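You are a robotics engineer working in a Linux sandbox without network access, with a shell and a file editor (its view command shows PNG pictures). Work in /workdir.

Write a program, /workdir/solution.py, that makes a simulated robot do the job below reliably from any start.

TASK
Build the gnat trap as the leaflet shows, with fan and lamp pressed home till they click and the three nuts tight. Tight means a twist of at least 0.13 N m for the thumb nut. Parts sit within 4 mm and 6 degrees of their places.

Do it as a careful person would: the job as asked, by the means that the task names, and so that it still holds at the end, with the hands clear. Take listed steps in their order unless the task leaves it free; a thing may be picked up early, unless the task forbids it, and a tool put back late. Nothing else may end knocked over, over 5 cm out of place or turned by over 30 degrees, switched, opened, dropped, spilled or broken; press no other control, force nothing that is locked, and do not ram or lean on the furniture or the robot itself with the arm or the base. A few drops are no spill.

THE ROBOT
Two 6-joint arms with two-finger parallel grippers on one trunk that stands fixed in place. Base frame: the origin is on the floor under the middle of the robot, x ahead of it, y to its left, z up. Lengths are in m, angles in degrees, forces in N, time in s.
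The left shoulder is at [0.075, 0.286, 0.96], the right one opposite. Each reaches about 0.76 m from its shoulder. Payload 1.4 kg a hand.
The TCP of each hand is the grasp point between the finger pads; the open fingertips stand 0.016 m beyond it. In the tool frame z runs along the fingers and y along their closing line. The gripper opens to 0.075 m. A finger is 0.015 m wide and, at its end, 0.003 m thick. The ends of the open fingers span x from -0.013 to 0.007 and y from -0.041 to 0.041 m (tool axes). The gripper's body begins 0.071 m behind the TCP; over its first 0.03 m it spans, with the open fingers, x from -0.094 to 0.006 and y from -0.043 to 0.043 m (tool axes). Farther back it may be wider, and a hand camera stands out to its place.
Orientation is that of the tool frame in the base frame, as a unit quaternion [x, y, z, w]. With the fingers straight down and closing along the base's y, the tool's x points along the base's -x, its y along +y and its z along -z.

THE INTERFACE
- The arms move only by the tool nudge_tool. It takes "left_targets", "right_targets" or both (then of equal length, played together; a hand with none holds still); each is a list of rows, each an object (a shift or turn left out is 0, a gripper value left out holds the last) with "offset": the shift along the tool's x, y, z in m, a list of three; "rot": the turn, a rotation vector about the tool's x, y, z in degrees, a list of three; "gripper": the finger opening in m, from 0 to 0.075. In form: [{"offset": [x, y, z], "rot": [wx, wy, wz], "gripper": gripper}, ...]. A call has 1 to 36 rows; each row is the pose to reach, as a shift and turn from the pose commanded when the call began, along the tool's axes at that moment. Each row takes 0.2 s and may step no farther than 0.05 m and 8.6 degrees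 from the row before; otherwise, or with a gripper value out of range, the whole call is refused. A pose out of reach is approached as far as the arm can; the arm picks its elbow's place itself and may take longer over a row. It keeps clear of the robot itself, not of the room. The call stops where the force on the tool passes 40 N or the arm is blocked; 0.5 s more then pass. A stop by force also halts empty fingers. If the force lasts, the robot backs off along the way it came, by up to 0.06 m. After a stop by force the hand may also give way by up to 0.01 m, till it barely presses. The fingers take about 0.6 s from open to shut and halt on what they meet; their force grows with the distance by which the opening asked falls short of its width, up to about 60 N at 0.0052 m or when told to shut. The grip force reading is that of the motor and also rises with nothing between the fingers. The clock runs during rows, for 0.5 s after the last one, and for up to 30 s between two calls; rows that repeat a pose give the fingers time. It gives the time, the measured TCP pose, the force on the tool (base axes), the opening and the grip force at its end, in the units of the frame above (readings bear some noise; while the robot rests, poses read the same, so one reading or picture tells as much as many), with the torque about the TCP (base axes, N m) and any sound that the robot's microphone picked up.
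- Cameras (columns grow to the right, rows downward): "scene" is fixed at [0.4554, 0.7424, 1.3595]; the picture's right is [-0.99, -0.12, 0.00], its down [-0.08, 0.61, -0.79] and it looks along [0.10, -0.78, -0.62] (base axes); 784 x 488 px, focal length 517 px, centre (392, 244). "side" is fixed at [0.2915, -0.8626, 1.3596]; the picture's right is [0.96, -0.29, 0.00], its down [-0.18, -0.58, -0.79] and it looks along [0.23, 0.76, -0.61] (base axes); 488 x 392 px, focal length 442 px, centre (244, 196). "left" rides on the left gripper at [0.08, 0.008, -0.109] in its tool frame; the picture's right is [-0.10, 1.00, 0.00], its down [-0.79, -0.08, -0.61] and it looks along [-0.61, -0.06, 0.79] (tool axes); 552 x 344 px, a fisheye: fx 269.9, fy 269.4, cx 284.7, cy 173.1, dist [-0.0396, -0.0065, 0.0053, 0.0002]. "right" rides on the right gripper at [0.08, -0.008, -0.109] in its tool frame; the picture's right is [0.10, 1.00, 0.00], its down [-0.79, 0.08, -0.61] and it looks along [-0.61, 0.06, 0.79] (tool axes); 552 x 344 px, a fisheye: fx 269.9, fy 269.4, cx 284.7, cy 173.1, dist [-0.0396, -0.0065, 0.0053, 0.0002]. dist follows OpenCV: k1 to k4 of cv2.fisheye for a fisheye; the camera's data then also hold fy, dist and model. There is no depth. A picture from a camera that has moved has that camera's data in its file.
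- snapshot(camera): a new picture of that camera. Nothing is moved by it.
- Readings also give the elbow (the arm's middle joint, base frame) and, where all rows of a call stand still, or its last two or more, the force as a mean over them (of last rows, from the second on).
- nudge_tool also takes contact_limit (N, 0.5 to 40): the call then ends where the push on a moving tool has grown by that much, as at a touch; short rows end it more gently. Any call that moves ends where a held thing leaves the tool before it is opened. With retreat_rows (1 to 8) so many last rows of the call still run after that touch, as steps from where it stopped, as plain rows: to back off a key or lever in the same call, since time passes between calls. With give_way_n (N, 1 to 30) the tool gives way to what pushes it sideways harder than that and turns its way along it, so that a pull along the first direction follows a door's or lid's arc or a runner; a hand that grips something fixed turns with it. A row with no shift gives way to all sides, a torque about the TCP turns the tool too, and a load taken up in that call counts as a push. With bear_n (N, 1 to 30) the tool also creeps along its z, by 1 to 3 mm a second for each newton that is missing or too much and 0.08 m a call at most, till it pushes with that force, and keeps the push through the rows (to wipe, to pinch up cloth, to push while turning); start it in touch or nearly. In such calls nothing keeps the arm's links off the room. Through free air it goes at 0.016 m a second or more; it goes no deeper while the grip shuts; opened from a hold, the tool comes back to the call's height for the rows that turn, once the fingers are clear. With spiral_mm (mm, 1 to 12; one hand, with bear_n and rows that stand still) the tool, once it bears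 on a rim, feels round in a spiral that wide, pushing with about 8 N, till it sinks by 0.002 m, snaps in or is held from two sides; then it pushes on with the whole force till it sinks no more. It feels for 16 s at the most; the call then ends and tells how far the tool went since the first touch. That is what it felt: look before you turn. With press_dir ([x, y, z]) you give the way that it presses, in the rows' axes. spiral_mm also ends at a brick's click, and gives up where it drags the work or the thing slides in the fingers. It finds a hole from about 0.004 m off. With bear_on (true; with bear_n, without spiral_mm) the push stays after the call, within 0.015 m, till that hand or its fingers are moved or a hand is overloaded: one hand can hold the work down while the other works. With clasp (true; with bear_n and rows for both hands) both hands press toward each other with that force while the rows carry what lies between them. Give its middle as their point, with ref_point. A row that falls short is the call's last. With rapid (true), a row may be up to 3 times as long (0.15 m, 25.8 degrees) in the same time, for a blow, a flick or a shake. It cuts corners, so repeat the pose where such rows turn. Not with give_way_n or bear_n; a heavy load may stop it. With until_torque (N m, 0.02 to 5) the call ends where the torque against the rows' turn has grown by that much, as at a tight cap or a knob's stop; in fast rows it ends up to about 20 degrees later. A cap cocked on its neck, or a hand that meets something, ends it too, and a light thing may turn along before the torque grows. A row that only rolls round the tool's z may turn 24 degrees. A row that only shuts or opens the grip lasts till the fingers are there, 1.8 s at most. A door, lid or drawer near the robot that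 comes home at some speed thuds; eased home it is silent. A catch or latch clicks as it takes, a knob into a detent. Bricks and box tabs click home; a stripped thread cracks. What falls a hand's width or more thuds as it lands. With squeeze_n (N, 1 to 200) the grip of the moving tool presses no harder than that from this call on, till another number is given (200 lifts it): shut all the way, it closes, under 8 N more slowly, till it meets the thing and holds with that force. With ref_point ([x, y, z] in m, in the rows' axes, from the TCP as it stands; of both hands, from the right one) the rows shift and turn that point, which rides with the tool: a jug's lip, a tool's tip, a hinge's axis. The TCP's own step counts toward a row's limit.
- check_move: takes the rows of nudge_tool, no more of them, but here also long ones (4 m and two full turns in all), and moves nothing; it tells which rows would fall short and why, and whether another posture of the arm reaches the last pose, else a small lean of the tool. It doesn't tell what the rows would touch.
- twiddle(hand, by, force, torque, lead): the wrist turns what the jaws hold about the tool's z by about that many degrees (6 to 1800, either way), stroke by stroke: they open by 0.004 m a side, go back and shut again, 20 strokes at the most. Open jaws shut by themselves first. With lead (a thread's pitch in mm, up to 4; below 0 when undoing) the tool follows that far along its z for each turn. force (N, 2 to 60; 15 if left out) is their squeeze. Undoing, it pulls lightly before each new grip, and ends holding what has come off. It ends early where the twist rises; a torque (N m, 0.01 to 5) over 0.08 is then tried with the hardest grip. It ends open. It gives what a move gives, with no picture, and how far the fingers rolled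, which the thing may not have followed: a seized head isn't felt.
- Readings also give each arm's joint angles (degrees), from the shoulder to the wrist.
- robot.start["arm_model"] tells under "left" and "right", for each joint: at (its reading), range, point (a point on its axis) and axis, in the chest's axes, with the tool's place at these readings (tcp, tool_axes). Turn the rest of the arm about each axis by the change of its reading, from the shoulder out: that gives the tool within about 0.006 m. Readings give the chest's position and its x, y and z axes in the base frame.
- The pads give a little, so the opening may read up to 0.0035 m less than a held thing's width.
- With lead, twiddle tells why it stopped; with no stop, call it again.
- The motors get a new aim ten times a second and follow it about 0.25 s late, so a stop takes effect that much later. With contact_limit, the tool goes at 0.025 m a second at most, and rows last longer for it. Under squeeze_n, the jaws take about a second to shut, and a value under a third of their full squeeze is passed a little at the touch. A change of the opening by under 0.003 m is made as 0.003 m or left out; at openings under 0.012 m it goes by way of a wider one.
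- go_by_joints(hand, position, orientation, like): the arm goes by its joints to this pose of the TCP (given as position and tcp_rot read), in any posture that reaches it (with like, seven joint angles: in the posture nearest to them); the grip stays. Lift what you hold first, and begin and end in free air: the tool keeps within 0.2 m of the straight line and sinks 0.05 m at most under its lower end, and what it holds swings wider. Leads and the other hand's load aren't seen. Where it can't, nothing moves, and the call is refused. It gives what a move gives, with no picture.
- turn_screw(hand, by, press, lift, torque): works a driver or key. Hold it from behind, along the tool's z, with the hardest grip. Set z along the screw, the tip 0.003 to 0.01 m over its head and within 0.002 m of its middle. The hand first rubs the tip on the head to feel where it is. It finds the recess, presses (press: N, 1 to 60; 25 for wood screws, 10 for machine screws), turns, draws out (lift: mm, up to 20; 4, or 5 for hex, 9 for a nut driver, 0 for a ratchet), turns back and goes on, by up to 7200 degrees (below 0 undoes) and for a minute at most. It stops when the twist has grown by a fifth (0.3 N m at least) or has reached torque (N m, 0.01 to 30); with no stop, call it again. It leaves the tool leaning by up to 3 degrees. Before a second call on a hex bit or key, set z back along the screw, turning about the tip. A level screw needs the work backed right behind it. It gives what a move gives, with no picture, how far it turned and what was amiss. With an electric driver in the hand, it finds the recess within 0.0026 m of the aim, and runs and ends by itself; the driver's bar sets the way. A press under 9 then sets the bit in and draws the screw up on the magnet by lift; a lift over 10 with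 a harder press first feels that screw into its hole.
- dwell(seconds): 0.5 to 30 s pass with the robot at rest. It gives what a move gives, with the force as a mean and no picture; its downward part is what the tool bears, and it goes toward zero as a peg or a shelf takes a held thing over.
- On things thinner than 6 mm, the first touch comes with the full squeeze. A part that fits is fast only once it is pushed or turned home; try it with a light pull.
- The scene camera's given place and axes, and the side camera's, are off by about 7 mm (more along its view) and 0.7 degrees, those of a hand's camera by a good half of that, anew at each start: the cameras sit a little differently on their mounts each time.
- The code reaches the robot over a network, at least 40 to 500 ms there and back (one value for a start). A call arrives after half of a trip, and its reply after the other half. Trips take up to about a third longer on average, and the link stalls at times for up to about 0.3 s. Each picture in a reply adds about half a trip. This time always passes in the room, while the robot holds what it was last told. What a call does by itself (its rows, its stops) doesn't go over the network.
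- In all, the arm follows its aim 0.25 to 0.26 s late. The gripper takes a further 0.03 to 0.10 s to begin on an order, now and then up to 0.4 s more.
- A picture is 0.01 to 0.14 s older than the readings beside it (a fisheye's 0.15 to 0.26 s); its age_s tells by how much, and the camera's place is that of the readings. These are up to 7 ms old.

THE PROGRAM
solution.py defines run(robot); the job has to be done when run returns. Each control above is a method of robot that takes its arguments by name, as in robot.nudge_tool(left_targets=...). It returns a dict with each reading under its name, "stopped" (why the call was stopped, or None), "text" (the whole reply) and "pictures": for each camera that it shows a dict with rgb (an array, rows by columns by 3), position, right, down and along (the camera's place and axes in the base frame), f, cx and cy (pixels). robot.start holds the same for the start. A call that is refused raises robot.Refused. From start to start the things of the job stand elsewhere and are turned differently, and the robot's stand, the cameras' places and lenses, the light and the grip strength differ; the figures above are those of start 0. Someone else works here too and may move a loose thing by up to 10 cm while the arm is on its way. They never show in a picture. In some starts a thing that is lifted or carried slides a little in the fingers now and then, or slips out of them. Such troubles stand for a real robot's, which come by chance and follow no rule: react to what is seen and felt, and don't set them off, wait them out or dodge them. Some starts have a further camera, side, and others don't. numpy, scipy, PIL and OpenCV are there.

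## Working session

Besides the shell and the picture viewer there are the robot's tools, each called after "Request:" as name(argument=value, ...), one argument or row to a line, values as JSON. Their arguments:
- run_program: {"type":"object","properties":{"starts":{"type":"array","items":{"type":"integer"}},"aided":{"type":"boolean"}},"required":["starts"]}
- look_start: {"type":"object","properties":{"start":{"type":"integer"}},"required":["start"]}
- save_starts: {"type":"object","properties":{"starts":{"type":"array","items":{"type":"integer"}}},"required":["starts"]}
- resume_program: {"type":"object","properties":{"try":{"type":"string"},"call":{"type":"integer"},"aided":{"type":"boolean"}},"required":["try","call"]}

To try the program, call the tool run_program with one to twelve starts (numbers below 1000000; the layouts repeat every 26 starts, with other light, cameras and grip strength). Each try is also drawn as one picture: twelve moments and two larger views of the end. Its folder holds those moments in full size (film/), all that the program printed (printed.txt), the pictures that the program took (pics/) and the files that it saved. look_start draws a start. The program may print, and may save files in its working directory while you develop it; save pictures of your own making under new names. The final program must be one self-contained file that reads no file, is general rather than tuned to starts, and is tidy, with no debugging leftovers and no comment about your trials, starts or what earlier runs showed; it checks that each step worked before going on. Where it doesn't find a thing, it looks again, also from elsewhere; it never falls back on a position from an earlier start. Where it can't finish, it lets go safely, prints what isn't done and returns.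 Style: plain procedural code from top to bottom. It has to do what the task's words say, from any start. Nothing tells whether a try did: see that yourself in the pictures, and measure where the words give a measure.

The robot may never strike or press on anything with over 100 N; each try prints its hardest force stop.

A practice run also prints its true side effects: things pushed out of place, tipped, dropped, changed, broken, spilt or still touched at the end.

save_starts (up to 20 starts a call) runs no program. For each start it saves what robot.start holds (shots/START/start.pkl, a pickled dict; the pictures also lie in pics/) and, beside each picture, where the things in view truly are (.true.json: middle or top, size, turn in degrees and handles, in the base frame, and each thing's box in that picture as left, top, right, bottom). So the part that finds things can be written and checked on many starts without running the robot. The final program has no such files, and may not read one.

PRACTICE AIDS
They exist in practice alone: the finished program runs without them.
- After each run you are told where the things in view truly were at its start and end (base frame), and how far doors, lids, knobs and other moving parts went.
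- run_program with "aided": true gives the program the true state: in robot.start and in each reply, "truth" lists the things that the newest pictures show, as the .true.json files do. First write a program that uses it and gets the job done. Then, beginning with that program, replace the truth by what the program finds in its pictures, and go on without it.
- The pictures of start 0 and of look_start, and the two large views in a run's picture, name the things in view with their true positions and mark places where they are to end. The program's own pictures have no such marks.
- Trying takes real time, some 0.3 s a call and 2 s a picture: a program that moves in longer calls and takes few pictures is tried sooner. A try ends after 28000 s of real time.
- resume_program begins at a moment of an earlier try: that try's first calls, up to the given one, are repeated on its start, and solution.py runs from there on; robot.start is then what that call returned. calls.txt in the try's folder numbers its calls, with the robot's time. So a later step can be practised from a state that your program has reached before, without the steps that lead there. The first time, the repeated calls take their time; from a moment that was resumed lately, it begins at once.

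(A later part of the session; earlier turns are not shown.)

```bash
cd /workdir; cat src/d_see.py src/e_find.py
```

```text
# ------------------------------------------------------------------------------- fitting shapes to pictures

RANDOM = np.random.default_rng(0)


def sample(image, pixels, method=cv2.INTER_LINEAR, outside=0):
    """The image's values at pixels of any array shape."""
    flat = pixels.reshape(-1, 2).astype(np.float32)
    padded = np.pad(flat, ((0, 1024 - len(flat) % 1024), (0, 0))).reshape(-1, 1024, 2)
    values = cv2.remap(image, padded, None, method, borderValue=outside)
    return values.reshape(-1, *image.shape[2:])[:len(flat)].reshape(pixels.shape[:-1] + image.shape[2:])


def prepare(view, margin):
    """Adds to a picture its colour gradients and the mask of what its own hand leaves free."""
    height, width = view['rgb'].shape[:2]
    ray = rays(view, np.dstack(np.meshgrid(np.arange(1, width, 3), np.arange(1, height, 3))))
    covered = hidden(view['own'], apply(view['pose'], ray.reshape(-1, 3) * 400), view['pose'][:3, 3], margin)
    free = ~covered.reshape(ray.shape[:2]) & (ray[..., Z] > 0.53)
    view['free'] = np.pad(free.repeat(3, 0).repeat(3, 1)[2:height - 2, 2:width - 2], 2).astype(np.uint8)
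    smooth = cv2.GaussianBlur(np.sqrt(view['rgb'] + np.float32(20)), (0, 0), 0.6)
    view['slopes'] = [cv2.Scharr(smooth, -1, dx, 1 - dx, scale=1 / 32) for dx in (1, 0)]


def contrast(view, pixels, normals):
    """How strongly the picture changes along the normals, and not across them."""
    gx, gy = [sample(slope, pixels, cv2.INTER_CUBIC) for slope in view['slopes']]
    nx, ny = normals[..., :1], normals[..., 1:]
    return norm(gx * nx + gy * ny, axis=-1) - 0.5 * norm(gy * nx - gx * ny, axis=-1)


def in_picture(view, points):
    seen = apply(inv(view['pose']), points)
    pixels = project(view, seen)
    return pixels, (sample(view['free'], pixels, cv2.INTER_NEAREST) > 0) & (seen[..., Z] > 0)


def visible_edges(view, solid, pose, others):
    """The solid's edge points that the view shows, as pixels with their normals, with how far
    they move for a small move of the solid, and how far for a swelling of it."""
    eye = view['pose'][:3, 3]
    points, tangents, outward = outline(solid, apply(inv(pose), eye))
    placed = apply(pose, points)
    shown = in_picture(view, placed)[1] & ~blocked(solid, points, apply(inv(pose), eye), -0.1)
    shown[shown] = ~hidden(others, placed[shown], eye, 0.8)
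    points, tangents, outward = points[shown], tangents[shown], outward[shown]
    to_camera = inv(view['pose']) @ pose
    pixels = project(view, apply(to_camera, points))
    rate = np.stack([project(view, apply(to_camera, points + step)) - pixels
                     for step in np.eye(3) * 0.01], -1) / 0.01
    normals = unit(np.einsum('nij,nj->ni', rate, tangents))[:, ::-1] * [-1, 1]
    motion = np.concatenate([rate, np.radians(np.cross(points[:, None], rate))], -1)
    swell = np.einsum('ni,nij,nj->n', normals, rate, outward) / norm(rate[:, 0], axis=1)
    return pixels, normals, motion, swell


def sharpness(solid, pose, views, others):
    """How well, from 0 to 1, the solid's edges fall on edges in the views."""
    found = [contrast(view, *visible_edges(view, solid, pose, others)[:2]) for view in views]
    return np.tanh(np.hstack([0, *found]).clip(0) / 0.35).mean()


def fit(solid, pose, spread, views, others):
    """Fits a solid to the edges in the views, given the covariance of its pose about its own axes.

    Gives the information matrix and vector of the measured move, the share of edge points that
    found an edge, and their number.
    """
    def edges(move):
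        return [(view, *visible_edges(view, solid, pose @ screw(move), others)) for view in views]

    move, seen = np.zeros(6), edges(np.zeros(6))
    count = sum(len(pixels) for _, pixels, *_ in seen)
    if count < 10:
        return np.zeros((6, 6)), move, 0, 0
    values, vectors = np.linalg.eigh(spread)
    root, best = vectors * np.sqrt(values.clip(0)), np.zeros(6)
    doubt = max(np.abs(motion @ root).max(initial=0) for *_, motion, _ in seen)
    for width in [width for width in (1.3, 0.5, 0.2) if width * doubt > 0.7]:
        trials = np.vstack([best, best + width * RANDOM.normal(size=(500, 6))])
        scores, every = [], slice(None, None, math.ceil(count / 130))
        for view, pixels, normals, motion, _ in seen:
            moved = pixels[every] + np.tensordot(trials @ root.T, motion[every], (1, 2))
            scores.append(np.tanh(contrast(view, moved, normals[every]).clip(0) / 0.35))
        best = trials[np.argmax(min(count, 60) * np.hstack(scores).mean(1) - 0.4 * (trials ** 2).sum(1))]
        move = root @ best
    offsets = np.arange(-2.5, 2.6, 0.25)
    for width in (1.5, 1, 0.7):
        rows, misses, strengths = [], [], []
        for view, pixels, normals, motion, swell in edges(move) if move.any() else seen:
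            profile = contrast(view, pixels[:, None] + offsets[:, None] * normals[:, None], normals[:, None])
            left, middle, right = profile[:, :-2], profile[:, 1:-1], profile[:, 2:]
            peaks = np.tanh(middle / 0.35) * ((middle > left) & (middle >= right) & (middle > 0.05))
            peak = np.arange(len(pixels)), (peaks / (1 + (offsets[1:-1] / width) ** 2)).argmax(1)
            vertex = (left - right) / np.minimum(left + right - 2 * middle, -1e-9) / 2
            misses.append(offsets[1:-1][peak[1]] + 0.25 * vertex[peak].clip(-1, 1))
            rows.append(np.c_[np.einsum('ni,nij->nj', normals, motion), swell])
            strengths.append(peaks[peak])
        rows, misses, strengths = np.vstack(rows), np.hstack(misses), np.hstack(strengths)
        left_over = misses
        for _ in range(3):
            weights = strengths / (1 + (left_over / width) ** 2) ** 2
            weighted = rows.T * weights / (0.45 ** 2 * max(1, weights.sum() / 25 / len(views)))
            matrix, vector = weighted @ rows, weighted @ (misses + rows[:, :6] @ move)
            swelling = matrix[6] / (matrix[6, 6] + 0.4 ** -2)
            matrix, vector = matrix - np.outer(swelling, matrix[6]), vector - swelling * vector[6]
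            better = spread @ np.linalg.solve(np.eye(6) + matrix[:6, :6] @ spread, vector[:6])
            swollen = (vector[6] - matrix[6, :6] @ better) * 0.4 ** 2
            left_over = misses - rows @ np.r_[better - move, swollen]
        move = better
    support = np.sum((strengths > 0.3) & (np.abs(left_over) < 0.9)) / max(1, len(misses))
    return matrix[:6, :6], vector[:6], support, len(misses)


# ------------------------------------------------------------------------------- finding things

# Each colour's tone beside that of the table: log red/green, log blue/yellow, log brightness.
TONES = np.array([(0, 0, -0.1), (-0.16, -0.12, -0.5), (-0.04, 0.1, 0.1), (-0.03, 0.08, -1.1),
                  (0.13, -0.75, 0), (0.2, -0.35, 0.1), (-0.4, 0.65, -0.1), (0.25, 0.6, 0),
                  (-0.08, -0.33, -0.3)])
LEVELS = np.array([1, 4, 8, 12, 16, 20, 24, 32, 40, 48, 64, 80, 96])
CELL = 3
RACK = (52, 75)
SIZES = [('trap', 'roof', 'duct', 'rack'), ('block', 'grid', 'cup', 'rotor'),
         ('lamp', 'lure', 'nut', 'long', 'short')]
KINDS = [kind for size in SIZES for kind in size] + ['nut', 'long', 'short'] * 2
SPACERS = ('short', 'long')


def tones(view):
    red, green, blue = np.log(cv2.GaussianBlur(view['rgb'] + np.float32(8), (0, 0), 1)).transpose(2, 0, 1)
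    return np.dstack([red - green, blue - (red + green) / 2, (red + green + blue) / 3])


def table_tone(views):
    found = []
    for view in views:
        pixels, shown = in_picture(view, lattice(steps(400, 700, 9), steps(-500, 500, 9), [0]))
        found.append(sample(tones(view), pixels[shown]))
    return np.median(np.vstack(found), 0)


def paint(view, table):
    """Names each pixel's colour, given the table's tone in this camera."""
    tone = tones(view) - table.astype(np.float32)
    wooden = (norm(tone[..., :2] * [2, 1], axis=2) < 0.03) & (view['free'] > 0)
    if wooden.sum() > 3000:
        tone[..., 2] -= np.median(tone[wooden, 2])
    unlike = [(((tone - colour) * np.float32([2, 1, 0.13])) ** 2).sum(2) for colour in TONES.astype(np.float32)]
    view['colours'] = np.argmin(unlike, 0).astype(np.uint8)


def colour_votes(views):
    """For each cell of the space over the table, the share of views that see each colour there."""
    votes = np.zeros((UNSEEN, len(LEVELS), *table_grid(CELL).shape[:2]), np.float32)
    for view in views:
        for level, height in enumerate(LEVELS):
            cells = table_grid(CELL, height)
            near = np.nonzero(norm(cells - view['pose'][:3, 3], axis=2) < 560)
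            pixels, shown = in_picture(view, cells[near])
            votes[(sample(view['colours'], pixels, cv2.INTER_NEAREST), level, *near)] += shown
    return votes / (votes.sum(0) + 0.2)


def lies(pose):
    return pose[Z, Z] < 0.5


def postures(kind):
    """The ways in which the kind may rest on the table, each as a list of turned poses."""
    solid = SHAPES[kind]
    ways = [[spin(Z, angle) for angle in range(0, solid['fold'] if kind in ('duct', 'rack', 'block') else 1, 12)]]
    if kind in ('lamp', 'short', 'long', 'lure'):
        radius, _, length = solid['skin'].max(0)
        ways.append([spin(Z, angle) @ shift(-length / 2, 0, radius) @ spin(Y, 90)
                     for angle in range(0, 360 if kind == 'lamp' else 180, 15)])
    return ways


def colour_matches(kind, poses, votes, taken):
    """Poses in the free cells where the kind's colours fill its shape and end there, best first."""
    solid = SHAPES[kind]
    skin, colours = [solid[key][solid['paint'] != UNSEEN] for key in ('skin', 'paint')]
    padded = np.pad(votes, ((0, 0), (0, 0), (40, 40), (40, 40)))

    def share(points, colours):
        probes = RANDOM.permutation(np.flatnonzero(points[:, Z] > 1))[:120]
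        levels = np.abs(points[probes, 2:] - LEVELS).argmin(1)
        return sum(padded[colour, level, i:, j:][:len(taken), :taken.shape[1]] for colour, level, (i, j)
                   in zip(colours[probes], levels, np.rint(points[probes, :2] / CELL + 40).astype(int))) / len(probes)

    def score(pose):
        points = apply(pose, skin)
        edges = ConvexHull(points[:, :2]).equations
        depth = points[:, :2] @ edges[:, :2].T + edges[:, 2]
        halo, rim = points + edges[depth.argmax(1)] * [9, 9, 0], depth.max(1) > -2
        return share(points, colours) - share(halo[rim], colours[rim])

    scores = np.array([score(pose) for pose in poses])
    best = np.where(taken, 0, scores.max(0))
    peaks = np.argwhere((best == cv2.dilate(best, np.ones((13, 13)))) & (best > 0.05))
    return sorted([(best[i, j], shift(table_grid(CELL)[i, j]) @ poses[scores[:, i, j].argmax()])
                   for i, j in peaks], key=lambda match: -match[0])


def resting_spread(pose, slide, turn, rock=1):
    """The covariance, about its own axes, of a thing that may have slid and turned on the table."""
    axes = np.kron(np.eye(2), pose[:3, :3])
    tilt = 0.05 if pose[Z, Z] > 0.9 else 1.5
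    return axes.T @ np.diag([slide, slide, rock * (0.2 + tilt / 2), rock * tilt, rock * tilt, turn]) ** 2 @ axes


def settle(kind, pose, views, others):
    """Brings a rough pose onto the edges in the views; also gives the share that found an edge."""
    solid = SHAPES[kind]
    views = sorted([view for view in views if in_picture(view, apply(pose, solid['skin'][::7]))[1].mean() > 0.3],
                   key=lambda view: norm((view['pose'] - pose)[:3, 3]))[:6]
    for slide in (8, 2, 1):
        if slide == 2 and kind in ('trap', 'roof', 'rotor'):
            pose = max((pose @ spin(Z, angle) for angle in np.arange(-0.5, 0.5, 0.025) * solid['fold']),
                       key=lambda turned: sharpness(solid, turned, views, others))
        spread = resting_spread(pose, slide, 1 + slide)
        matrix, vector, support, count = fit(solid, pose, spread, views, others)
        pose = pose @ screw(spread @ np.linalg.solve(np.eye(6) + matrix @ spread, vector))
    return pose, support * count / (count + 10)


def search(kinds, views, known, hints):
    """Finds things of these kinds beside the known ones, by their colours and at the hinted poses.
    Known things, hints and finds are each a kind with a pose."""
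    def wanted(kind):
        return [other for other, _ in found].count(kind) < kinds.count(kind)

    def take(kind, pose):
        apart = [norm(apply(place, SHAPES[other]['skin'].mean(0)) - apply(pose, SHAPES[kind]['skin'].mean(0)))
                 for other, place in found if other != 'rack']
        if wanted(kind) and min(apart, default=99) > (15 if kind in SIZES[-1] else 40):
            found.append((kind, pose))

    def off_rack(points):
        racks = [pose for kind, pose in found if kind == 'rack'] or [shift(0, 0, 0)]
        return (np.abs(apply(inv(racks[0]), points)[..., :2]) - RACK).max(-1)

    votes, cells, found = colour_votes(views), table_grid(CELL), []
    for size in SIZES:
        bodies, doubtful = [(SHAPES[kind], pose) for kind, pose in known + found], []
        taken = np.uint8(np.hypot(cells[..., X] - 60, np.abs(cells[..., Y]) - 300) > 770)
        for kind, pose in known + found:
            if kind != 'rack' and pose[Z, 3] < 20:
                corners = (apply(pose, SHAPES[kind]['skin']) - cells[0, 0])[:, 1::-1] / CELL
                cv2.fillConvexPoly(taken, cv2.convexHull(np.int32(np.rint(corners))), 1)
        if size is SIZES[-1]:
            # Against the orange rack, grey looks like wood.
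            votes[GREY] += votes[WOOD] * (off_rack(cells) < 0)
        for kind in filter(wanted, size):
            trials = [(0.45, pose) for other, pose in hints if other == kind]
            matches = [match for poses in postures(kind) for match in colour_matches(kind, poses, votes, taken)]
            for score, pose in sorted(matches, key=lambda match: -match[0])[:4 + 10 * kinds.count(kind)]:
                off = off_rack(pose[:3, 3])
                trials += [(score, pose)] * int(off > -9) + [(score, shift(0, 0, 10) @ pose)] * int(off < 9)
            for score, pose in trials:
                if wanted(kind):
                    pose, support = settle(kind, pose, views, bodies)
                    # The gaps between the planks look much like lying spacers.
                    score = support + score / 3 - 0.1 * (kind in SPACERS and lies(pose))
                    note('  find', kind, score, pose[:3, 3], pose[Z, Z]) if score > 0.55 else 0
                    if score > 0.85:
                        take(kind, pose)
                    elif score > 0.68:
                        doubtful.append((score, kind, pose))
        for _, kind, pose in sorted(doubtful, key=lambda find: -find[0]):
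            take(kind, pose)
    return found


def leaflet_pose(points):
    """The pose of the leaning board on which most features above the far table lie."""
    points = points[(np.abs(points - [850, 0, 170]) < [200, 650, 150]).all(1)]
    triples = RANDOM.choice(points, (500, 3))
    normals = unit(np.cross(triples[:, 1] - triples[:, 0], triples[:, 2] - triples[:, 0]))
    on = ((np.abs(np.einsum('tpi,ti->tp', points - triples[:, :1], normals)) < 3)
          & (np.abs(np.abs(normals[:, 2:]) - 0.5) < 0.2))
    best = on.sum(1).argmax()
    back = normals[best] * np.sign(normals[best, X])
    pose = spin(Z, bearing(back)) @ spin(Y, -math.degrees(math.asin(back[Z])))
    low, high = np.percentile(apply(inv(pose), points[on[best]]), (1, 99), axis=0)
    pose = pose @ shift((low + high) / 2)
    return pose @ shift(0, 0, -pose[Z, 3] / pose[Z, Z])
```

```bash
cd /workdir; cat src/f_know.py src/g_plan.py
```

```text
# ------------------------------------------------------------------------------- what is known

# A Kalman filter holds both arms' errors and each thing's pose. A thing is 'on' the table
# (None), a hand or the base, and its pose counts from there.
ARM = {'left': slice(0, ERRORS), 'right': slice(ERRORS, 2 * ERRORS)}
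BELIEF = {'errors': np.zeros(2 * ERRORS), 'spread': np.diag(np.tile(ERROR_SPREAD, 2) ** 2)}
THINGS, JOINTS, NOW = {}, {}, {}
SEATED = np.diag([0.8, 0.8, 0.5, 0.4, 0.4, 0.5]) ** 2
PADS = shift(0, 0, 10)
BACKLASH = np.array([0.08, 0, 0, 0, 0.04, 0])


def adjoint(pose):
    """Turns a small move about the pose's own axes into the same move about the world's."""
    matrix = np.kron(np.eye(2), pose[:3, :3])
    matrix[:3, 3:] = np.radians(np.cross(pose[:3, 3], pose[:3, :3].T).T)
    return matrix


def place_of(name):
    if name is None:
        return np.eye(4)
    if name in SIDE:
        return true_hand(name, JOINTS[name], BELIEF['errors'][ARM[name]])
    return place_of(THINGS[name]['on']) @ THINGS[name]['pose']


def solid_of(name):
    return SHAPES[THINGS[name]['kind']]


def family(name):
    """A thing and all that is mounted on it."""
    return [name] + [part for other, thing in THINGS.items() if thing['on'] == name for part in family(other)]


def whole(name):
    """The solid of a thing's family."""
    tubes = []
    for part in family(name):
        pose = inv(place_of(name)) @ place_of(part)
        tubes += [(*apply(pose, [x, y, 0])[:2], inner, outer, bottom + pose[Z, 3], top + pose[Z, 3], *rest)
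                  for x, y, inner, outer, bottom, top, *rest in solid_of(part)['tubes']]
    return dict(solid_of(name), tubes=np.reshape(tubes, (-1, 8)))


def gap_of(hand):
    return NOW[hand + '_finger_gap'] * 1000


def drift(name, place=true_hand):
    """How a hand or thing moves in the world for a unit of each unknown of the filter."""
    rows = np.zeros((6, len(BELIEF['spread'])))
    if name in SIDE:
        rows[:, ARM[name]] = sensitivity(place, name, JOINTS[name], BELIEF['errors'][ARM[name]])
    elif name is not None:
        rows[:, THINGS[name]['slot']] = adjoint(place_of(name))
        rows += drift(THINGS[name]['on'])
    return rows


def note_joints(hand, q):
    """Takes a new reading of the joints; the farther they have moved, the less is known of their play."""
    q = np.clip(JOINTS[hand], q - BACKLASH, q + BACKLASH)
    slots = np.arange(2 * ERRORS)[ARM[hand]][PLAY]
    kept = math.exp(-(np.abs(q - JOINTS[hand]).max() + 0.2) / 12)
    BELIEF['errors'][slots] *= kept
    BELIEF['spread'][slots] *= kept
    BELIEF['spread'][:, slots] *= kept
    BELIEF['spread'][slots, slots] += (1 - kept ** 2) * ERROR_SPREAD[PLAY] ** 2
    JOINTS[hand] = q


def put(name, pose, on, spread):
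    """Forgets where a thing was, and takes it to be at this pose on its support."""
    if name not in THINGS:
        size = len(BELIEF['spread'])
        THINGS[name] = {'kind': name.split()[0], 'slot': slice(size, size + 6)}
        BELIEF['spread'] = np.pad(BELIEF['spread'], (0, 6))
    slot = THINGS[name]['slot']
    THINGS[name].update(pose=pose, on=on)
    BELIEF['spread'][slot] = BELIEF['spread'][:, slot] = 0
    BELIEF['spread'][slot, slot] = spread


def looseness(name, slide, turn):
    """The covariance of a thing's having slid and turned by about so much on the table or between the pads."""
    if THINGS[name]['on'] is None:
        return resting_spread(THINGS[name]['pose'], slide, turn, 0)
    root = adjoint(inv(THINGS[name]['pose']) @ PADS) * [slide, slide / 4, slide, turn / 4, turn, turn / 4]
    return root @ root.T


def loosen(name, slide, turn):
    slot = THINGS[name]['slot']
    BELIEF['spread'][slot, slot] += looseness(name, slide, turn)


def correct(rows, matrix, vector):
    """Takes in a measurement of what the rows give, as an information matrix and vector."""
    spread = BELIEF['spread']
    gain = spread @ rows.T @ inv(np.eye(len(rows)) + matrix @ rows @ spread @ rows.T)
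    step = gain @ vector
    spread -= gain @ matrix @ rows @ spread
    spread[:] = (spread + spread.T) / 2
    BELIEF['errors'] += step[:2 * ERRORS]
    for thing in THINGS.values():
        thing['pose'] = thing['pose'] @ screw(step[thing['slot']])


def in_front(view, name):
    """Places a view's camera as it is now known; gives the bodies that may hide a thing from it."""
    hand = view['hand']
    view['pose'] = true_camera(hand, JOINTS[hand], BELIEF['errors'][ARM[hand]])
    away = {other: norm((place_of(other) - view['pose'])[:3, 3]) for other in THINGS}
    others = [other for other in THINGS.keys() - family(name) if away[other] < away[name] + 200]
    return ([(solid_of(other), place_of(other)) for other in others]
            + hand_bodies(place_of(OTHER[hand]), gap_of(OTHER[hand])))


def measure(view, name):
    """Corrects the filter by a thing's edges in a view.

    Gives True or False for whether it is where it was thought to be, None if the view cannot tell.
    """
    pose, solid, others = place_of(name), whole(name), in_front(view, name)
    rows = inv(adjoint(pose)) @ (drift(name) - drift(view['hand'], true_camera))
    rows[5] *= solid['fold'] > 0
    spread = rows @ BELIEF['spread'] @ rows.T
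    matrix, vector, support, count = fit(solid, pose, spread, [view], others)
    if count < 14:
        return None
    if support < 0.5 and THINGS[name]['on'] is None:
        wider = fit(solid, pose, spread + looseness(name, 6, 7), [view], others)
        if wider[2] > max(0.55, support + 0.2) and wider[3] > count / 2:
            loosen(name, 6, 7)
            matrix, vector, support, count = wider
    if support > 0.45:
        correct(rows, matrix, vector)
    return None if 0.3 < support <= 0.45 else bool(support > 0.45)


def measure_held(views, name):
    """Measures a held thing. It may have slid in the fingers, so the best of several turns is kept."""
    def recall(state):
        for table, saved in zip((BELIEF, THINGS), copy.deepcopy(state)):
            table.update(saved)

    before, outcomes = copy.deepcopy((BELIEF, THINGS)), []
    for slid, angle in [(False, 0)] + [(True, angle) for angle in (0, -4, 4, -8, 8, -8, 8, -12, 12, -18, 18, -25, 25)]:
        recall(before)
        THINGS[name]['pose'] = PADS @ spin(Y, angle) @ inv(PADS) @ THINGS[name]['pose']
        loosen(name, *(3, 3) if slid else (0.4, 0.5))
        for view in sorted(views, key=lambda view: view['hand'] != THINGS[name]['on']):
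            measure(view, name)
        scores = [sharpness(solid_of(name), place_of(name), [view], in_front(view, name)) for view in views]
        moved = norm(unscrew(inv(PADS) @ THINGS[name]['pose'] @ inv(before[1][name]['pose']) @ PADS))
        outcomes.append((np.mean(scores) - 0.02 * slid - 0.003 * moved, copy.deepcopy((BELIEF, THINGS))))
        outcomes[-1] += (slid, angle, scores)  # dev
    recall(max(outcomes, key=lambda outcome: outcome[0])[1])
    held_note(views, name, before, outcomes)  # dev
# ------------------------------------------------------------------------------- finding ways

ARM_RADIUS = 40
# Balls (x, y, z, radius) that cover the front of the plate on which the arms stand.
PLATE = np.insert(lattice((55, 95, 135), steps(-405, 405, 27), (70, 128)), 3, 34, axis=1)


def joints_to(hand, pose):
    """The joint readings that bring the hand truly to the pose; they may lie past the limits."""
    errors = BELIEF['errors'][ARM[hand]]
    aim = joints_for(hand, pose)
    q = aim - errors[OFFSET]
    for _ in range(3):
        if slack(q) > -6:
            q = q + aim - joints_for(hand, true_hand(hand, q, errors))
    return q


def arm_balls(hand, q):
    """Centres of balls that cover the upper arm, and of those that cover the forearm and the wrist."""
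    _, elbow, fore, wrist, _ = chain(hand, q)
    return (apply(elbow, [(0, 0, -35 * i) for i in range(10)]),
            np.vstack([apply(fore, [(-35 * i, 0, 0) for i in range(8)]),
                       apply(wrist, [(0, 0, 37), (0, 0, 0), (30, 0, 0), (55, 0, 0)])]))


def load_of(hand):
    return [(solid_of(name), thing['pose']) for name, thing in THINGS.items() if thing['on'] == hand]


def skin_of(solid, pose):
    return np.insert(apply(pose, solid['skin']), 3, 0, axis=1)


def arm_cloud(hand, pose):
    bodies = hand_bodies(pose, gap_of(hand)) + [(solid, pose @ held) for solid, held in load_of(hand)]
    corners = np.vstack([apply(place, solid['corners'][::1 + len(solid['corners']) // 100]) for solid, place in bodies])
    balls = np.vstack(arm_balls(hand, joints_for(hand, pose)))
    return np.vstack([np.insert(balls, 3, ARM_RADIUS + 10, axis=1), np.insert(corners, 3, 15, axis=1)])


def obstacles(without=()):
    """Balls that cover the plate and the things which no hand holds."""
    return np.vstack([PLATE] + [skin_of(solid_of(name), place_of(name)) for name, thing in THINGS.items()
                                if thing['on'] not in SIDE and name not in without])


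def room(hand, pose, gap, cloud, load=()):
    """The least distance of the arm and its load from the table, the obstacles and the end of
    its reach, up to 30."""
    q = joints_for(hand, pose)
    least = 30 if slack(q) > 12 else min(30, 6 * slack(joints_to(hand, pose)) - 4)
    if least < -9:
        return least
    upper, balls = arm_balls(hand, q)
    near = np.vstack([cloud[cdist([apply(pose, [-10, 0, -60])], cloud[:, :3])[0] < 220],
                      np.insert(upper, 3, ARM_RADIUS + 5, axis=1)])
    for solid, place in hand_bodies(pose, gap) + [(solid, pose @ held) for solid, held in load]:
        low, high = solid['bounds']
        local = apply(inv(place), near[:, :3])
        around = np.maximum(low - local, local - high).T.max(0) < least + near[:, 3]
        least = min(least, apply(place, solid['corners'])[:, Z].min())
        if around.any():
            least = min(least, (distance(solid, local[around]) - near[around, 3]).min())
    tall = cloud[cloud[:, Z] + cloud[:, 3] > balls[:, Z].min() - ARM_RADIUS - least]
    return (cdist(balls, tall[:, :3]) - tall[:, 3] - ARM_RADIUS).min(initial=least)


def way_out(hand, pose, gap, cloud, load=()):
    """Poses that lead in straight lines from a pose among things into open space, or None."""
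    start = room(hand, pose, gap, cloud, load)
    if start > 20:
        return [pose]
    ahead = spin(Z, bearing(pose[:3, Z] - pose[:3, X]))
    for need, lift, turn, rise in itertools.product((8, 4, 1), (0, 15), (0, 25, -25, 60, -60), (90, 60, 35, 12)):
        if rise == 90 and (lift or turn):
            continue
        corner = shift(0, 0, lift) @ pose
        direction = (ahead @ spin(Z, turn) @ spin(Y, rise))[:3, X] * -1
        for place in between(pose, corner, 8)[:lift] + between(corner, shift(direction * 260) @ corner, 8):
            free = room(hand, place, gap, cloud, load)
            if free < min(need, start - 0.5):
                break
            if free > 20:
                return [pose, corner, place] if lift and place[Z, 3] > corner[Z, 3] else [pose, place]
    return None


def route(hand, start, goal, gap, cloud, load=()):
    """Joint angles that lead through open space from one pose to another, or None."""
    def clear(a, b):
        shares = RANDOM.permutation(steps(0, 1, 2 / (np.abs(b - a).max() + 0.1)))
        return all(room(hand, chain(hand, a + share * (b - a))[-1], gap, cloud, load) > least for share in shares)

    def raised(pose, scale):
        inward = unit((SHOULDER[hand] - pose[:3, 3]) * [1, 1, 0])
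        return shift(scale * (RANDOM.random() * UP + RANDOM.random() * inward + RANDOM.normal(0, 0.15, 3))) @ pose

    least = min(13, room(hand, start, gap, cloud, load) - 1)
    for scale in [0] + list(np.linspace(60, 400, 150)):
        vias = [raised(pose, scale) for pose in (start, goal) if scale and RANDOM.random() < 0.8]
        stops = [joints_for(hand, pose) for pose in [start, *vias, goal]]
        if all(slack(joints_to(hand, pose)) > 3 for pose in vias) and all(map(clear, stops, stops[1:])):
            return [joints_to(hand, pose) for pose in [*vias, goal]]
    return None


def viewpoint(hand, target, gap, cloud, across=None):
    """A free pose from which the hand's camera sees the target point: steeply from above, or at
    right angles to a direction. None if there is none."""
    others = [(solid_of(name), place_of(name)) for name in THINGS if THINGS[name]['on'] not in SIDE
              and distance(solid_of(name), apply(inv(place_of(name)), target[None]))[0] > 12]
    choices = []
    for heading, pitch, away in itertools.product(range(-120, 121, 15), range(-15, 50, 15), (200, 250, 310, 380)):
        axes = pointing(heading, pitch)
        sight = (axes @ CAMERA[hand])[:3, :3] @ unit(np.array([0, -0.22, 1]))
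        eye = target - away * sight
        cost = away / 100 + (pitch / 30 if across is None else 4 * abs(sight @ across) - pitch / 60)
        pose = shift(eye - apply(axes, CAMERA[hand][:3, 3])) @ axes
        q = joints_for(hand, pose)
        if slack(q) > 6 and pose[Z, 3] > 110:
            choices.append((cost + (abs(q[4] - 90) + abs(q[5])) / 300, eye, pose))
    for _, eye, pose in sorted(choices, key=lambda choice: choice[0]):
        if room(hand, pose, gap, cloud) > 25 and not hidden(others, target[None], eye, 6)[0]:
            return pose
    return None
```

```bash
cd /workdir; cat src/h_move.py src/i_hold.py
```

```text
# ------------------------------------------------------------------------------- moving and looking

AIM, ROBOT, CLICKS, GROUND = {}, {}, [], []
STIFFNESS = np.array([300, 350, 250, 13, 13, 13])  # of the joints, in N m per radian
PARKED = {hand: shift(240, 450 * side, 280) @ pointing(30 * side, 0) for hand, side in SIDE.items()}


def need(condition, trouble):
    """Gives the condition back, or breaks off the step if it is None or False."""
    if condition is None or condition is False or condition is np.False_:
        raise RuntimeError(trouble)
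    return condition


def reading(hand):
    pose = shift(np.multiply(NOW[hand + '_position'], 1000) - [0, 0, TABLE])
    pose[:3, :3] = Rotation.from_quat(NOW[hand + '_tcp_rot']).as_matrix()
    return pose


def play(hand, script, touch=False, **options):
    """Commands a script of poses, one in 0.2 s, and finger openings. Gives whether all was played.

    AIM is where the hand comes to rest under its last command; unless the hand may touch
    something, it is corrected by the reading.
    """
    scale, course = 3 if options.get('rapid') else 1, [(AIM[hand], {})]
    for item in script:
        if np.ndim(item):
            course += [(pose, {}) for pose in between(course[-1][0], item, 48 * scale, 8.4 * scale)]
        else:
            course.append((course[-1][0], {'gripper': min(item, 75) / 1000}))
    for first in range(1, len(course), 36):
        part = course[first:first + 36]
        moves = [unscrew(inv(AIM[hand]) @ pose) for pose, _ in part]
        rows = [dict(grip, offset=(move[:3] / 1000).tolist(), rot=move[3:].tolist())
                for move, (_, grip) in zip(moves, part)]
        reply = ROBOT['robot'].nudge_tool(**{hand + '_targets': rows}, **options)
        NOW.update(reply)
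        CLICKS.extend(re.findall('heard:.*(snap|click)', reply['text']))
        note_joints(hand, joints_for(hand, reading(hand)))
        lag = unscrew(inv(part[-1][0]) @ reading(hand)) * (not touch)
        if reply['stopped'] or norm(lag) > 20:
            AIM[hand] = reading(hand)
            need('left the tool' not in str(reply['stopped']), 'a part slipped out of the fingers')
            return False
        AIM[hand] = part[-1][0] @ screw(lag if norm(lag) > 5 else 0.25 * lag)
        note('lag', lag) if norm(lag) > 4 else 0
    return True


def eased(hand, stops, speed=40):
    """Poses for a smooth move through joint angles that comes to rest at each of them."""
    poses = []
    for a, b in zip(stops, stops[1:]):
        for count in itertools.count(1):
            part = [chain(hand, a + (b - a) * share)[-1] for share in smooth_shares(count)]
            moves = np.array([unscrew(inv(p) @ q) for p, q in zip(part, part[1:])])
            if max(norm(moves[:, :3], axis=1).max() / speed, norm(moves[:, 3:], axis=1).max() / 8) < 1:
                break
        poses += part[1:] + part[-1:]
    return poses


def smooth_shares(count):
    return (1 - np.cos(np.linspace(0, math.pi, count + 1))) / 2


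def command(hand, pose, force=0):
    """The pose to command so that the hand truly comes to this one and pushes down with the force."""
    q = joints_to(hand, pose)
    q = q + np.clip(2 * (q - JOINTS[hand]), -BACKLASH, BACKLASH)
    q = q.clip(LOWEST + 0.5, HIGHEST - 0.5)
    if force:
        rise = np.array([(chain(hand, q + step)[-1] - chain(hand, q)[-1])[Z, 3] for step in np.eye(6) / 100])
        q = q - np.degrees(force * np.degrees(rise / 10) / STIFFNESS)
    return chain(hand, q.clip(LOWEST + 0.5, HIGHEST - 0.5))[-1]


def slide(hand, *poses, step=8, touch=False):
    """Moves in straight lines through true poses."""
    way = []
    for a, b in zip((place_of(hand), *poses), poses):
        way += between(a, b, step, step / 3) + [b]
    need(play(hand, [command(hand, pose) for pose in way], touch) or touch, 'the hand met something')


def fingers(hand, gap, **options):
    play(hand, [gap, AIM[hand]], touch=True, **options)


def all_around(hand, *poses):
    """Obstacles for a hand: the things, and the other arm where it is and at these poses."""
    other = OTHER[hand]
    return np.vstack([obstacles()] + [arm_cloud(other, pose) for pose in (place_of(other), *poses)])


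def back_out(hand):
    """Takes the hand and its load out from among the things; straight up if no way is clear."""
    start = place_of(hand)
    way = (way_out(hand, start, gap_of(hand), all_around(hand), load_of(hand))
           or [start, shift(0, 0, max(10, 230 - start[Z, 3])) @ start])
    if way[1:]:
        slide(hand, *way[1:], step=10)


def travel(hand, goal):
    """Takes the hand and its load to a true pose, keeping clear of everything."""
    if norm(unscrew(inv(place_of(hand)) @ goal)) < 8:
        return slide(hand, goal)
    around = gap_of(hand), all_around(hand), load_of(hand)
    into = need(way_out(hand, goal, *around), 'no way in for the hand')[::-1]
    back_out(hand)
    stops = need(route(hand, place_of(hand), into[0], *around), 'no free way for the hand')
    need(play(hand, eased(hand, [joints_for(hand, AIM[hand])] + stops, 30 if load_of(hand) else 40)),
         'the hand met something on its way')
    if into[1:]:
        slide(hand, *into[1:], step=10)


def park(*hands):
    for hand in hands:
        if norm(unscrew(inv(place_of(hand)) @ PARKED[hand])) > 60:
            travel(hand, PARKED[hand])


def picture(hand, margin=2):
    errors = BELIEF['errors'][ARM[hand]]
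    view = dict(ROBOT['robot'].snapshot(camera=hand)['pictures'][hand], hand=hand, q=JOINTS[hand],
                pose=true_camera(hand, JOINTS[hand], errors),
                own=hand_bodies(place_of(hand), gap_of(hand))[:3])
    prepare(view, margin)
    return view


def look(eyes, *names):
    """Measures things in new pictures from these hands. Gives for each that is not held whether
    it showed where it was thought to be, or None if the pictures cannot tell."""
    views, shown = [picture(eye) for eye in eyes], {}
    for name in dict.fromkeys(names):
        if THINGS[name]['on'] in SIDE:
            measure_held(views, name)
        else:
            verdicts = {measure(view, name) for view in views} - {None}
            shown[name] = max(verdicts, default=None)
    return shown


# Poses of the left hand for a look over the table: x, y, z, heading, pitch and roll.
SURVEY = [(330, 460, 240, 10, 10, 0), (420, 500, 240, -40, 10, 0), (530, 420, 240, 20, 25, 0),
          (560, 220, 240, -25, 30, 0), (450, 250, 240, 45, 10, 0), (450, 90, 250, -10, 20, -20),
          (330, 80, 240, -60, -5, 0), (260, 170, 300, -10, 15, 20), (300, 300, 260, -50, 0, 0)]


def survey_views():
    """Pictures of the table from both hands; from other poses each time."""
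    def go(hand, pose):
        poses = eased(hand, [joints_for(hand, AIM[hand]), joints_for(hand, pose)])
        need(play(hand, [75] + poses + poses[-1:]), 'the hand met something above the table')

    views = []
    for hand in SIDE:
        go(hand, PARKED[hand])
    for hand, side in SIDE.items():
        for stop in SURVEY:
            change = RANDOM.uniform([-25, -30, 0, -12, 0, -5], [0, 30, 20, 12, 6, 5]) * bool(THINGS)
            x, y, z, heading, pitch, roll = stop + change
            go(hand, shift(x, y * side, z) @ pointing(heading * side, pitch, roll * side))
            views.append(picture(hand, 7))
        go(hand, PARKED[hand])
    return views


def survey(*hints):
    """Looks over the table, learns the arms' errors and finds all things that are not yet mounted."""
    mounted = [thing for thing in THINGS.values() if thing['on'] not in (None, *SIDE)]
    hints += tuple((thing['kind'].replace('base', 'trap'), thing['pose'])
                   for thing in THINGS.values() if thing['on'] is None)
    SHAPES['trap'] = whole('base') if THINGS else SHAPES['base']
    views = survey_views()
    errors, spread, points = calibrate(views)
    for hand in SIDE:
        own = [view for view in views if view['hand'] == hand]
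        table = table_tone(own)
        for view in own:
            tool = view['pose'] @ inv(CAMERA[hand] @ screw(errors[ARM[hand]][MOUNT]))
            view['own'] = hand_bodies(tool, 75)[:3]
            prepare(view, 2)
            paint(view, table)
    kinds = list((Counter(KINDS) - Counter(thing['kind'] for thing in mounted)).elements())
    found = [('leaflet', leaflet_pose(points))]
    found += [(kind.replace('trap', 'base'), pose) for kind, pose in search(kinds, views, found, hints)]
    base = need(dict(found).get('base'), 'the base is not in sight')
    # The first rod stays the first; to begin with, it is the farthest one.
    ahead = place_of('base')[:3, X] if THINGS else base[:3, 3]
    base[:] = max((base @ spin(Z, angle) for angle in (0, 120, 240)), key=lambda pose: pose[:3, X] @ ahead)
    BELIEF.update(errors=errors, spread=spread)
    THINGS.clear()
    for kind, pose, on in [(*find, None) for find in found] + [(t['kind'], t['pose'], t['on']) for t in mounted]:
        put(f'{kind} {len(THINGS)}' if KINDS.count(kind) > 1 else kind, pose, on,
            SEATED if on else resting_spread(pose, 1, 1))
    GROUND.extend(pose[:2, 3] for _, pose in found[1:])
    note('survey missing', list((Counter(kinds) - Counter(kind.replace('base','trap') for kind, _ in found)).elements()))
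# ------------------------------------------------------------------------------- choosing grips

# For each kind: the width to grip, the height of the grip, and its depth beyond the TCP.
GRIPS = {'cup': (3, 32, 9), 'duct': (3, 26, 9), 'lure': (25, 17, 10), 'rotor': (16, 17, 11),
         'grid': (26, 18.5, 10), 'lamp': (20, 33, 10), 'short': (16, 34, 6), 'long': (16, 62, 4),
         'roof': (24, 28, 4), 'nut': (22, 8.5, 11)}


def grips(kind, lying):
    """Tool poses in the thing's frame, each with a cost for its awkwardness, cheapest first."""
    _, height, depth = GRIPS[kind]
    pitches = [*range(-15, 50, 3 if kind == 'cup' else 5), *range(50, 72, 2)]
    found = []
    for pitch in [*range(40, 141, 10), *range(-120, -39, 10)] if lying else pitches:
        for heading in np.arange(0, 120, 7.5) if kind in ('duct', 'roof') else [0]:
            for side in (-39.5, 39.5) if kind in ('cup', 'duct') else [0]:
                ahead = 0.27 * pitch - 7 if side else 0
                found.append((abs(abs(pitch) - 25) / 60, spin(Z, heading) @ shift(ahead, side, height)
                              @ pointing(0, pitch) @ shift(-1, 0, -depth)))
    return sorted(found, key=lambda grip: grip[0])


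def gaps(kind):
    """The openings for taking, holding and letting go."""
    width = GRIPS[kind][0]
    return width + 14, width, max(13, width + 5)


def turned(kind, pose):
    """The poses that look the same as this one."""
    ends = [pose]
    if kind in SPACERS and lies(pose):
        ends.append(pose @ shift(0, 0, SHAPES[kind]['bounds'][1][Z]) @ spin(Y, 180))
    step = {'duct': 120, 'roof': 120, 'cup': 3}.get(kind, 7.5)
    return [end @ spin(Z, angle) for end in ends for angle in np.arange(0, 360, step)]


def cheapest(hand, kind, pose, grip, judge):
    """The three best turns of a pose for a grip, as (cost, pose, what the judge found)."""
    options, best = [], []
    for option in turned(kind, pose):
        tool = option @ grip
        if abs(tool[Z, Y]) < 0.3:
            q = joints_for(hand, tool) - BELIEF['errors'][ARM[hand]][OFFSET]
            strain = (abs(q[4] - 90) + abs(q[5])) / 200 + max(0, 8 - slack(q)) / 8 + 5 * abs(tool[Z, Y])
            options += [(strain, option)] * int(slack(q) > -4)
    for strain, option in sorted(options, key=lambda option: option[0]):
        if best and strain > best[0][0]:
            break
        cost, finding = judge(option @ grip)
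        if cost < math.inf:
            best = sorted(best + [(strain + cost, option, finding)], key=lambda option: option[0])
    return best[:3]


def tightness(least):
    return 7 / (min(least, 8) + 2) - 0.7


def pick_options(hand, kind, pose, grip, cloud):
    def judge(tool):
        least = room(hand, tool, gaps(kind)[0], cloud)
        return tightness(least) if least > 0.8 else math.inf, None

    cloud = np.vstack([cloud, skin_of(SHAPES[kind], pose)])
    return cheapest(hand, kind, pose, grip, judge)


def seat_options(hand, kind, target, grip, cloud, margin=0.8):
    """Turns of a target (pose, height to start from, greatest fall), each with its best fall."""
    pose, entry, greatest = target

    def judge(tool):
        best, least = (math.inf, None), 30
        spare = slack(joints_to(hand, shift(0, 0, entry + 4) @ tool))
        if spare < 2 + margin:
            return best
        for height in sorted({*steps(0, entry + 4, 12), *steps(0, greatest, 4)}, reverse=True):
            least = min(least, *[room(hand, shift(0, 0, height) @ tool, gap, cloud) for gap in gaps(kind)[1:]])
            if least < margin:
                break
            if height <= greatest:
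                best = min(best, (tightness(least) + 2.5 * height / max(1, greatest), height))
        return best[0] + max(0, 8 - spare) / 8, best[1]

    return cheapest(hand, kind, pose, grip, judge)


def lift_off(kind):
    """How far a thing is first lifted straight up; the long spacers stand on pegs."""
    return shift(0, 0, 25 if kind == 'long' else 6)


def can_pick(hand, kind, pose, grip, cloud):
    solid = SHAPES[kind]
    return (way_out(hand, pose @ grip, gaps(kind)[0], np.vstack([cloud, skin_of(solid, pose)]))
            and way_out(hand, lift_off(kind) @ pose @ grip, gaps(kind)[1], cloud, [(solid, inv(grip))]))


def can_seat(hand, kind, pose, entry, fall, grip, cloud):
    solid = SHAPES[kind]
    return (way_out(hand, shift(0, 0, entry + 4) @ pose @ grip, gaps(kind)[1], cloud, [(solid, inv(grip))])
            and way_out(hand, shift(0, 0, fall) @ pose @ grip, gaps(kind)[2], cloud))


def plan(kind, pose, target, cloud):
    """The cost, hand, turned pose and grip that best bring a thing to a target, or None."""
    choices = []
    for awkward, grip in grips(kind, lies(pose)):
        if len(choices) > 5 and awkward + 0.3 > min(choice[0] for choice in choices):
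            break
        for hand in SIDE:
            picks = pick_options(hand, kind, pose, grip, cloud)
            seats = picks and seat_options(hand, kind, target, grip, cloud)
            choices += [(awkward + a + b, hand, start, grip, end, fall)
                        for a, start, _ in picks for b, end, fall in seats]
    for cost, hand, start, grip, end, fall in sorted(choices, key=lambda choice: choice[0])[:25]:
        if can_pick(hand, kind, start, grip, cloud) and can_seat(hand, kind, end, target[1], fall, grip, cloud):
            return cost, hand, start, grip
    return None


def aim_for(hand, name, target):
    """The best turn of a target for the thing as it is held, and its fall; or None."""
    kind, grip, cloud = THINGS[name]['kind'], inv(THINGS[name]['pose']), obstacles()
    for _, end, fall in seat_options(hand, kind, target, grip, cloud, -1):
        if can_seat(hand, kind, end, target[1], fall, grip, cloud):
            return end, fall
    return None


def free_places(name, count, fall):
    """Targets for putting a thing down on the bare table, between the places where things stood."""
    kind, cloud = THINGS[name]['kind'], obstacles([name])
    ways, found = postures(kind), []
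    for _ in range(20 * count):
        spot = RANDOM.dirichlet([0.6] * 3) @ RANDOM.choice(GROUND, 3)
        pose = shift(spot, 0) @ spin(Z, RANDOM.uniform(0, 360)) @ ways[RANDOM.integers(len(ways))][0]
        steady = lies(pose) or kind not in ('lamp', 'long')
        footprint = apply(pose, SHAPES[kind]['corners'])[::3, :2]
        if steady and len(found) < count and cdist([*footprint, spot], cloud[:, :2]).min() > 20:
            found.append((pose, fall + 12, fall))
    return found


def swing_for(foot, cloud):
    """The hand, the grip and the first and last heading that turn a nut the farthest in one stroke."""
    swings = []
    for hand, pitch in itertools.product(SIDE, range(20, 56, 5)):
        grip, run = shift(0, 0, GRIPS['nut'][1]) @ pointing(0, pitch) @ shift(-1, 0, -GRIPS['nut'][2]), []
        for heading in range(-175, 180, 5):
            tool = foot @ spin(Z, heading) @ grip
            free = slack(joints_to(hand, tool)) > 3 and room(hand, tool, NUT_GAP, cloud) > 2
            run = run + [heading] if free else []
            if len(run) > 4:
                reach, mean = min(100, run[-1] - run[0]) / 2, np.mean(run)
                swings.append((min(len(run), 25) - abs(pitch - 35) / 15, hand, grip, mean + reach, mean - reach))
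    for _, hand, grip, first, last in sorted(swings, key=lambda swing: -swing[0]):
        if all(way_out(hand, foot @ spin(Z, heading) @ grip, NUT_GAP, cloud) for heading in (first, last)):
            return hand, grip, first, last
    return None
```

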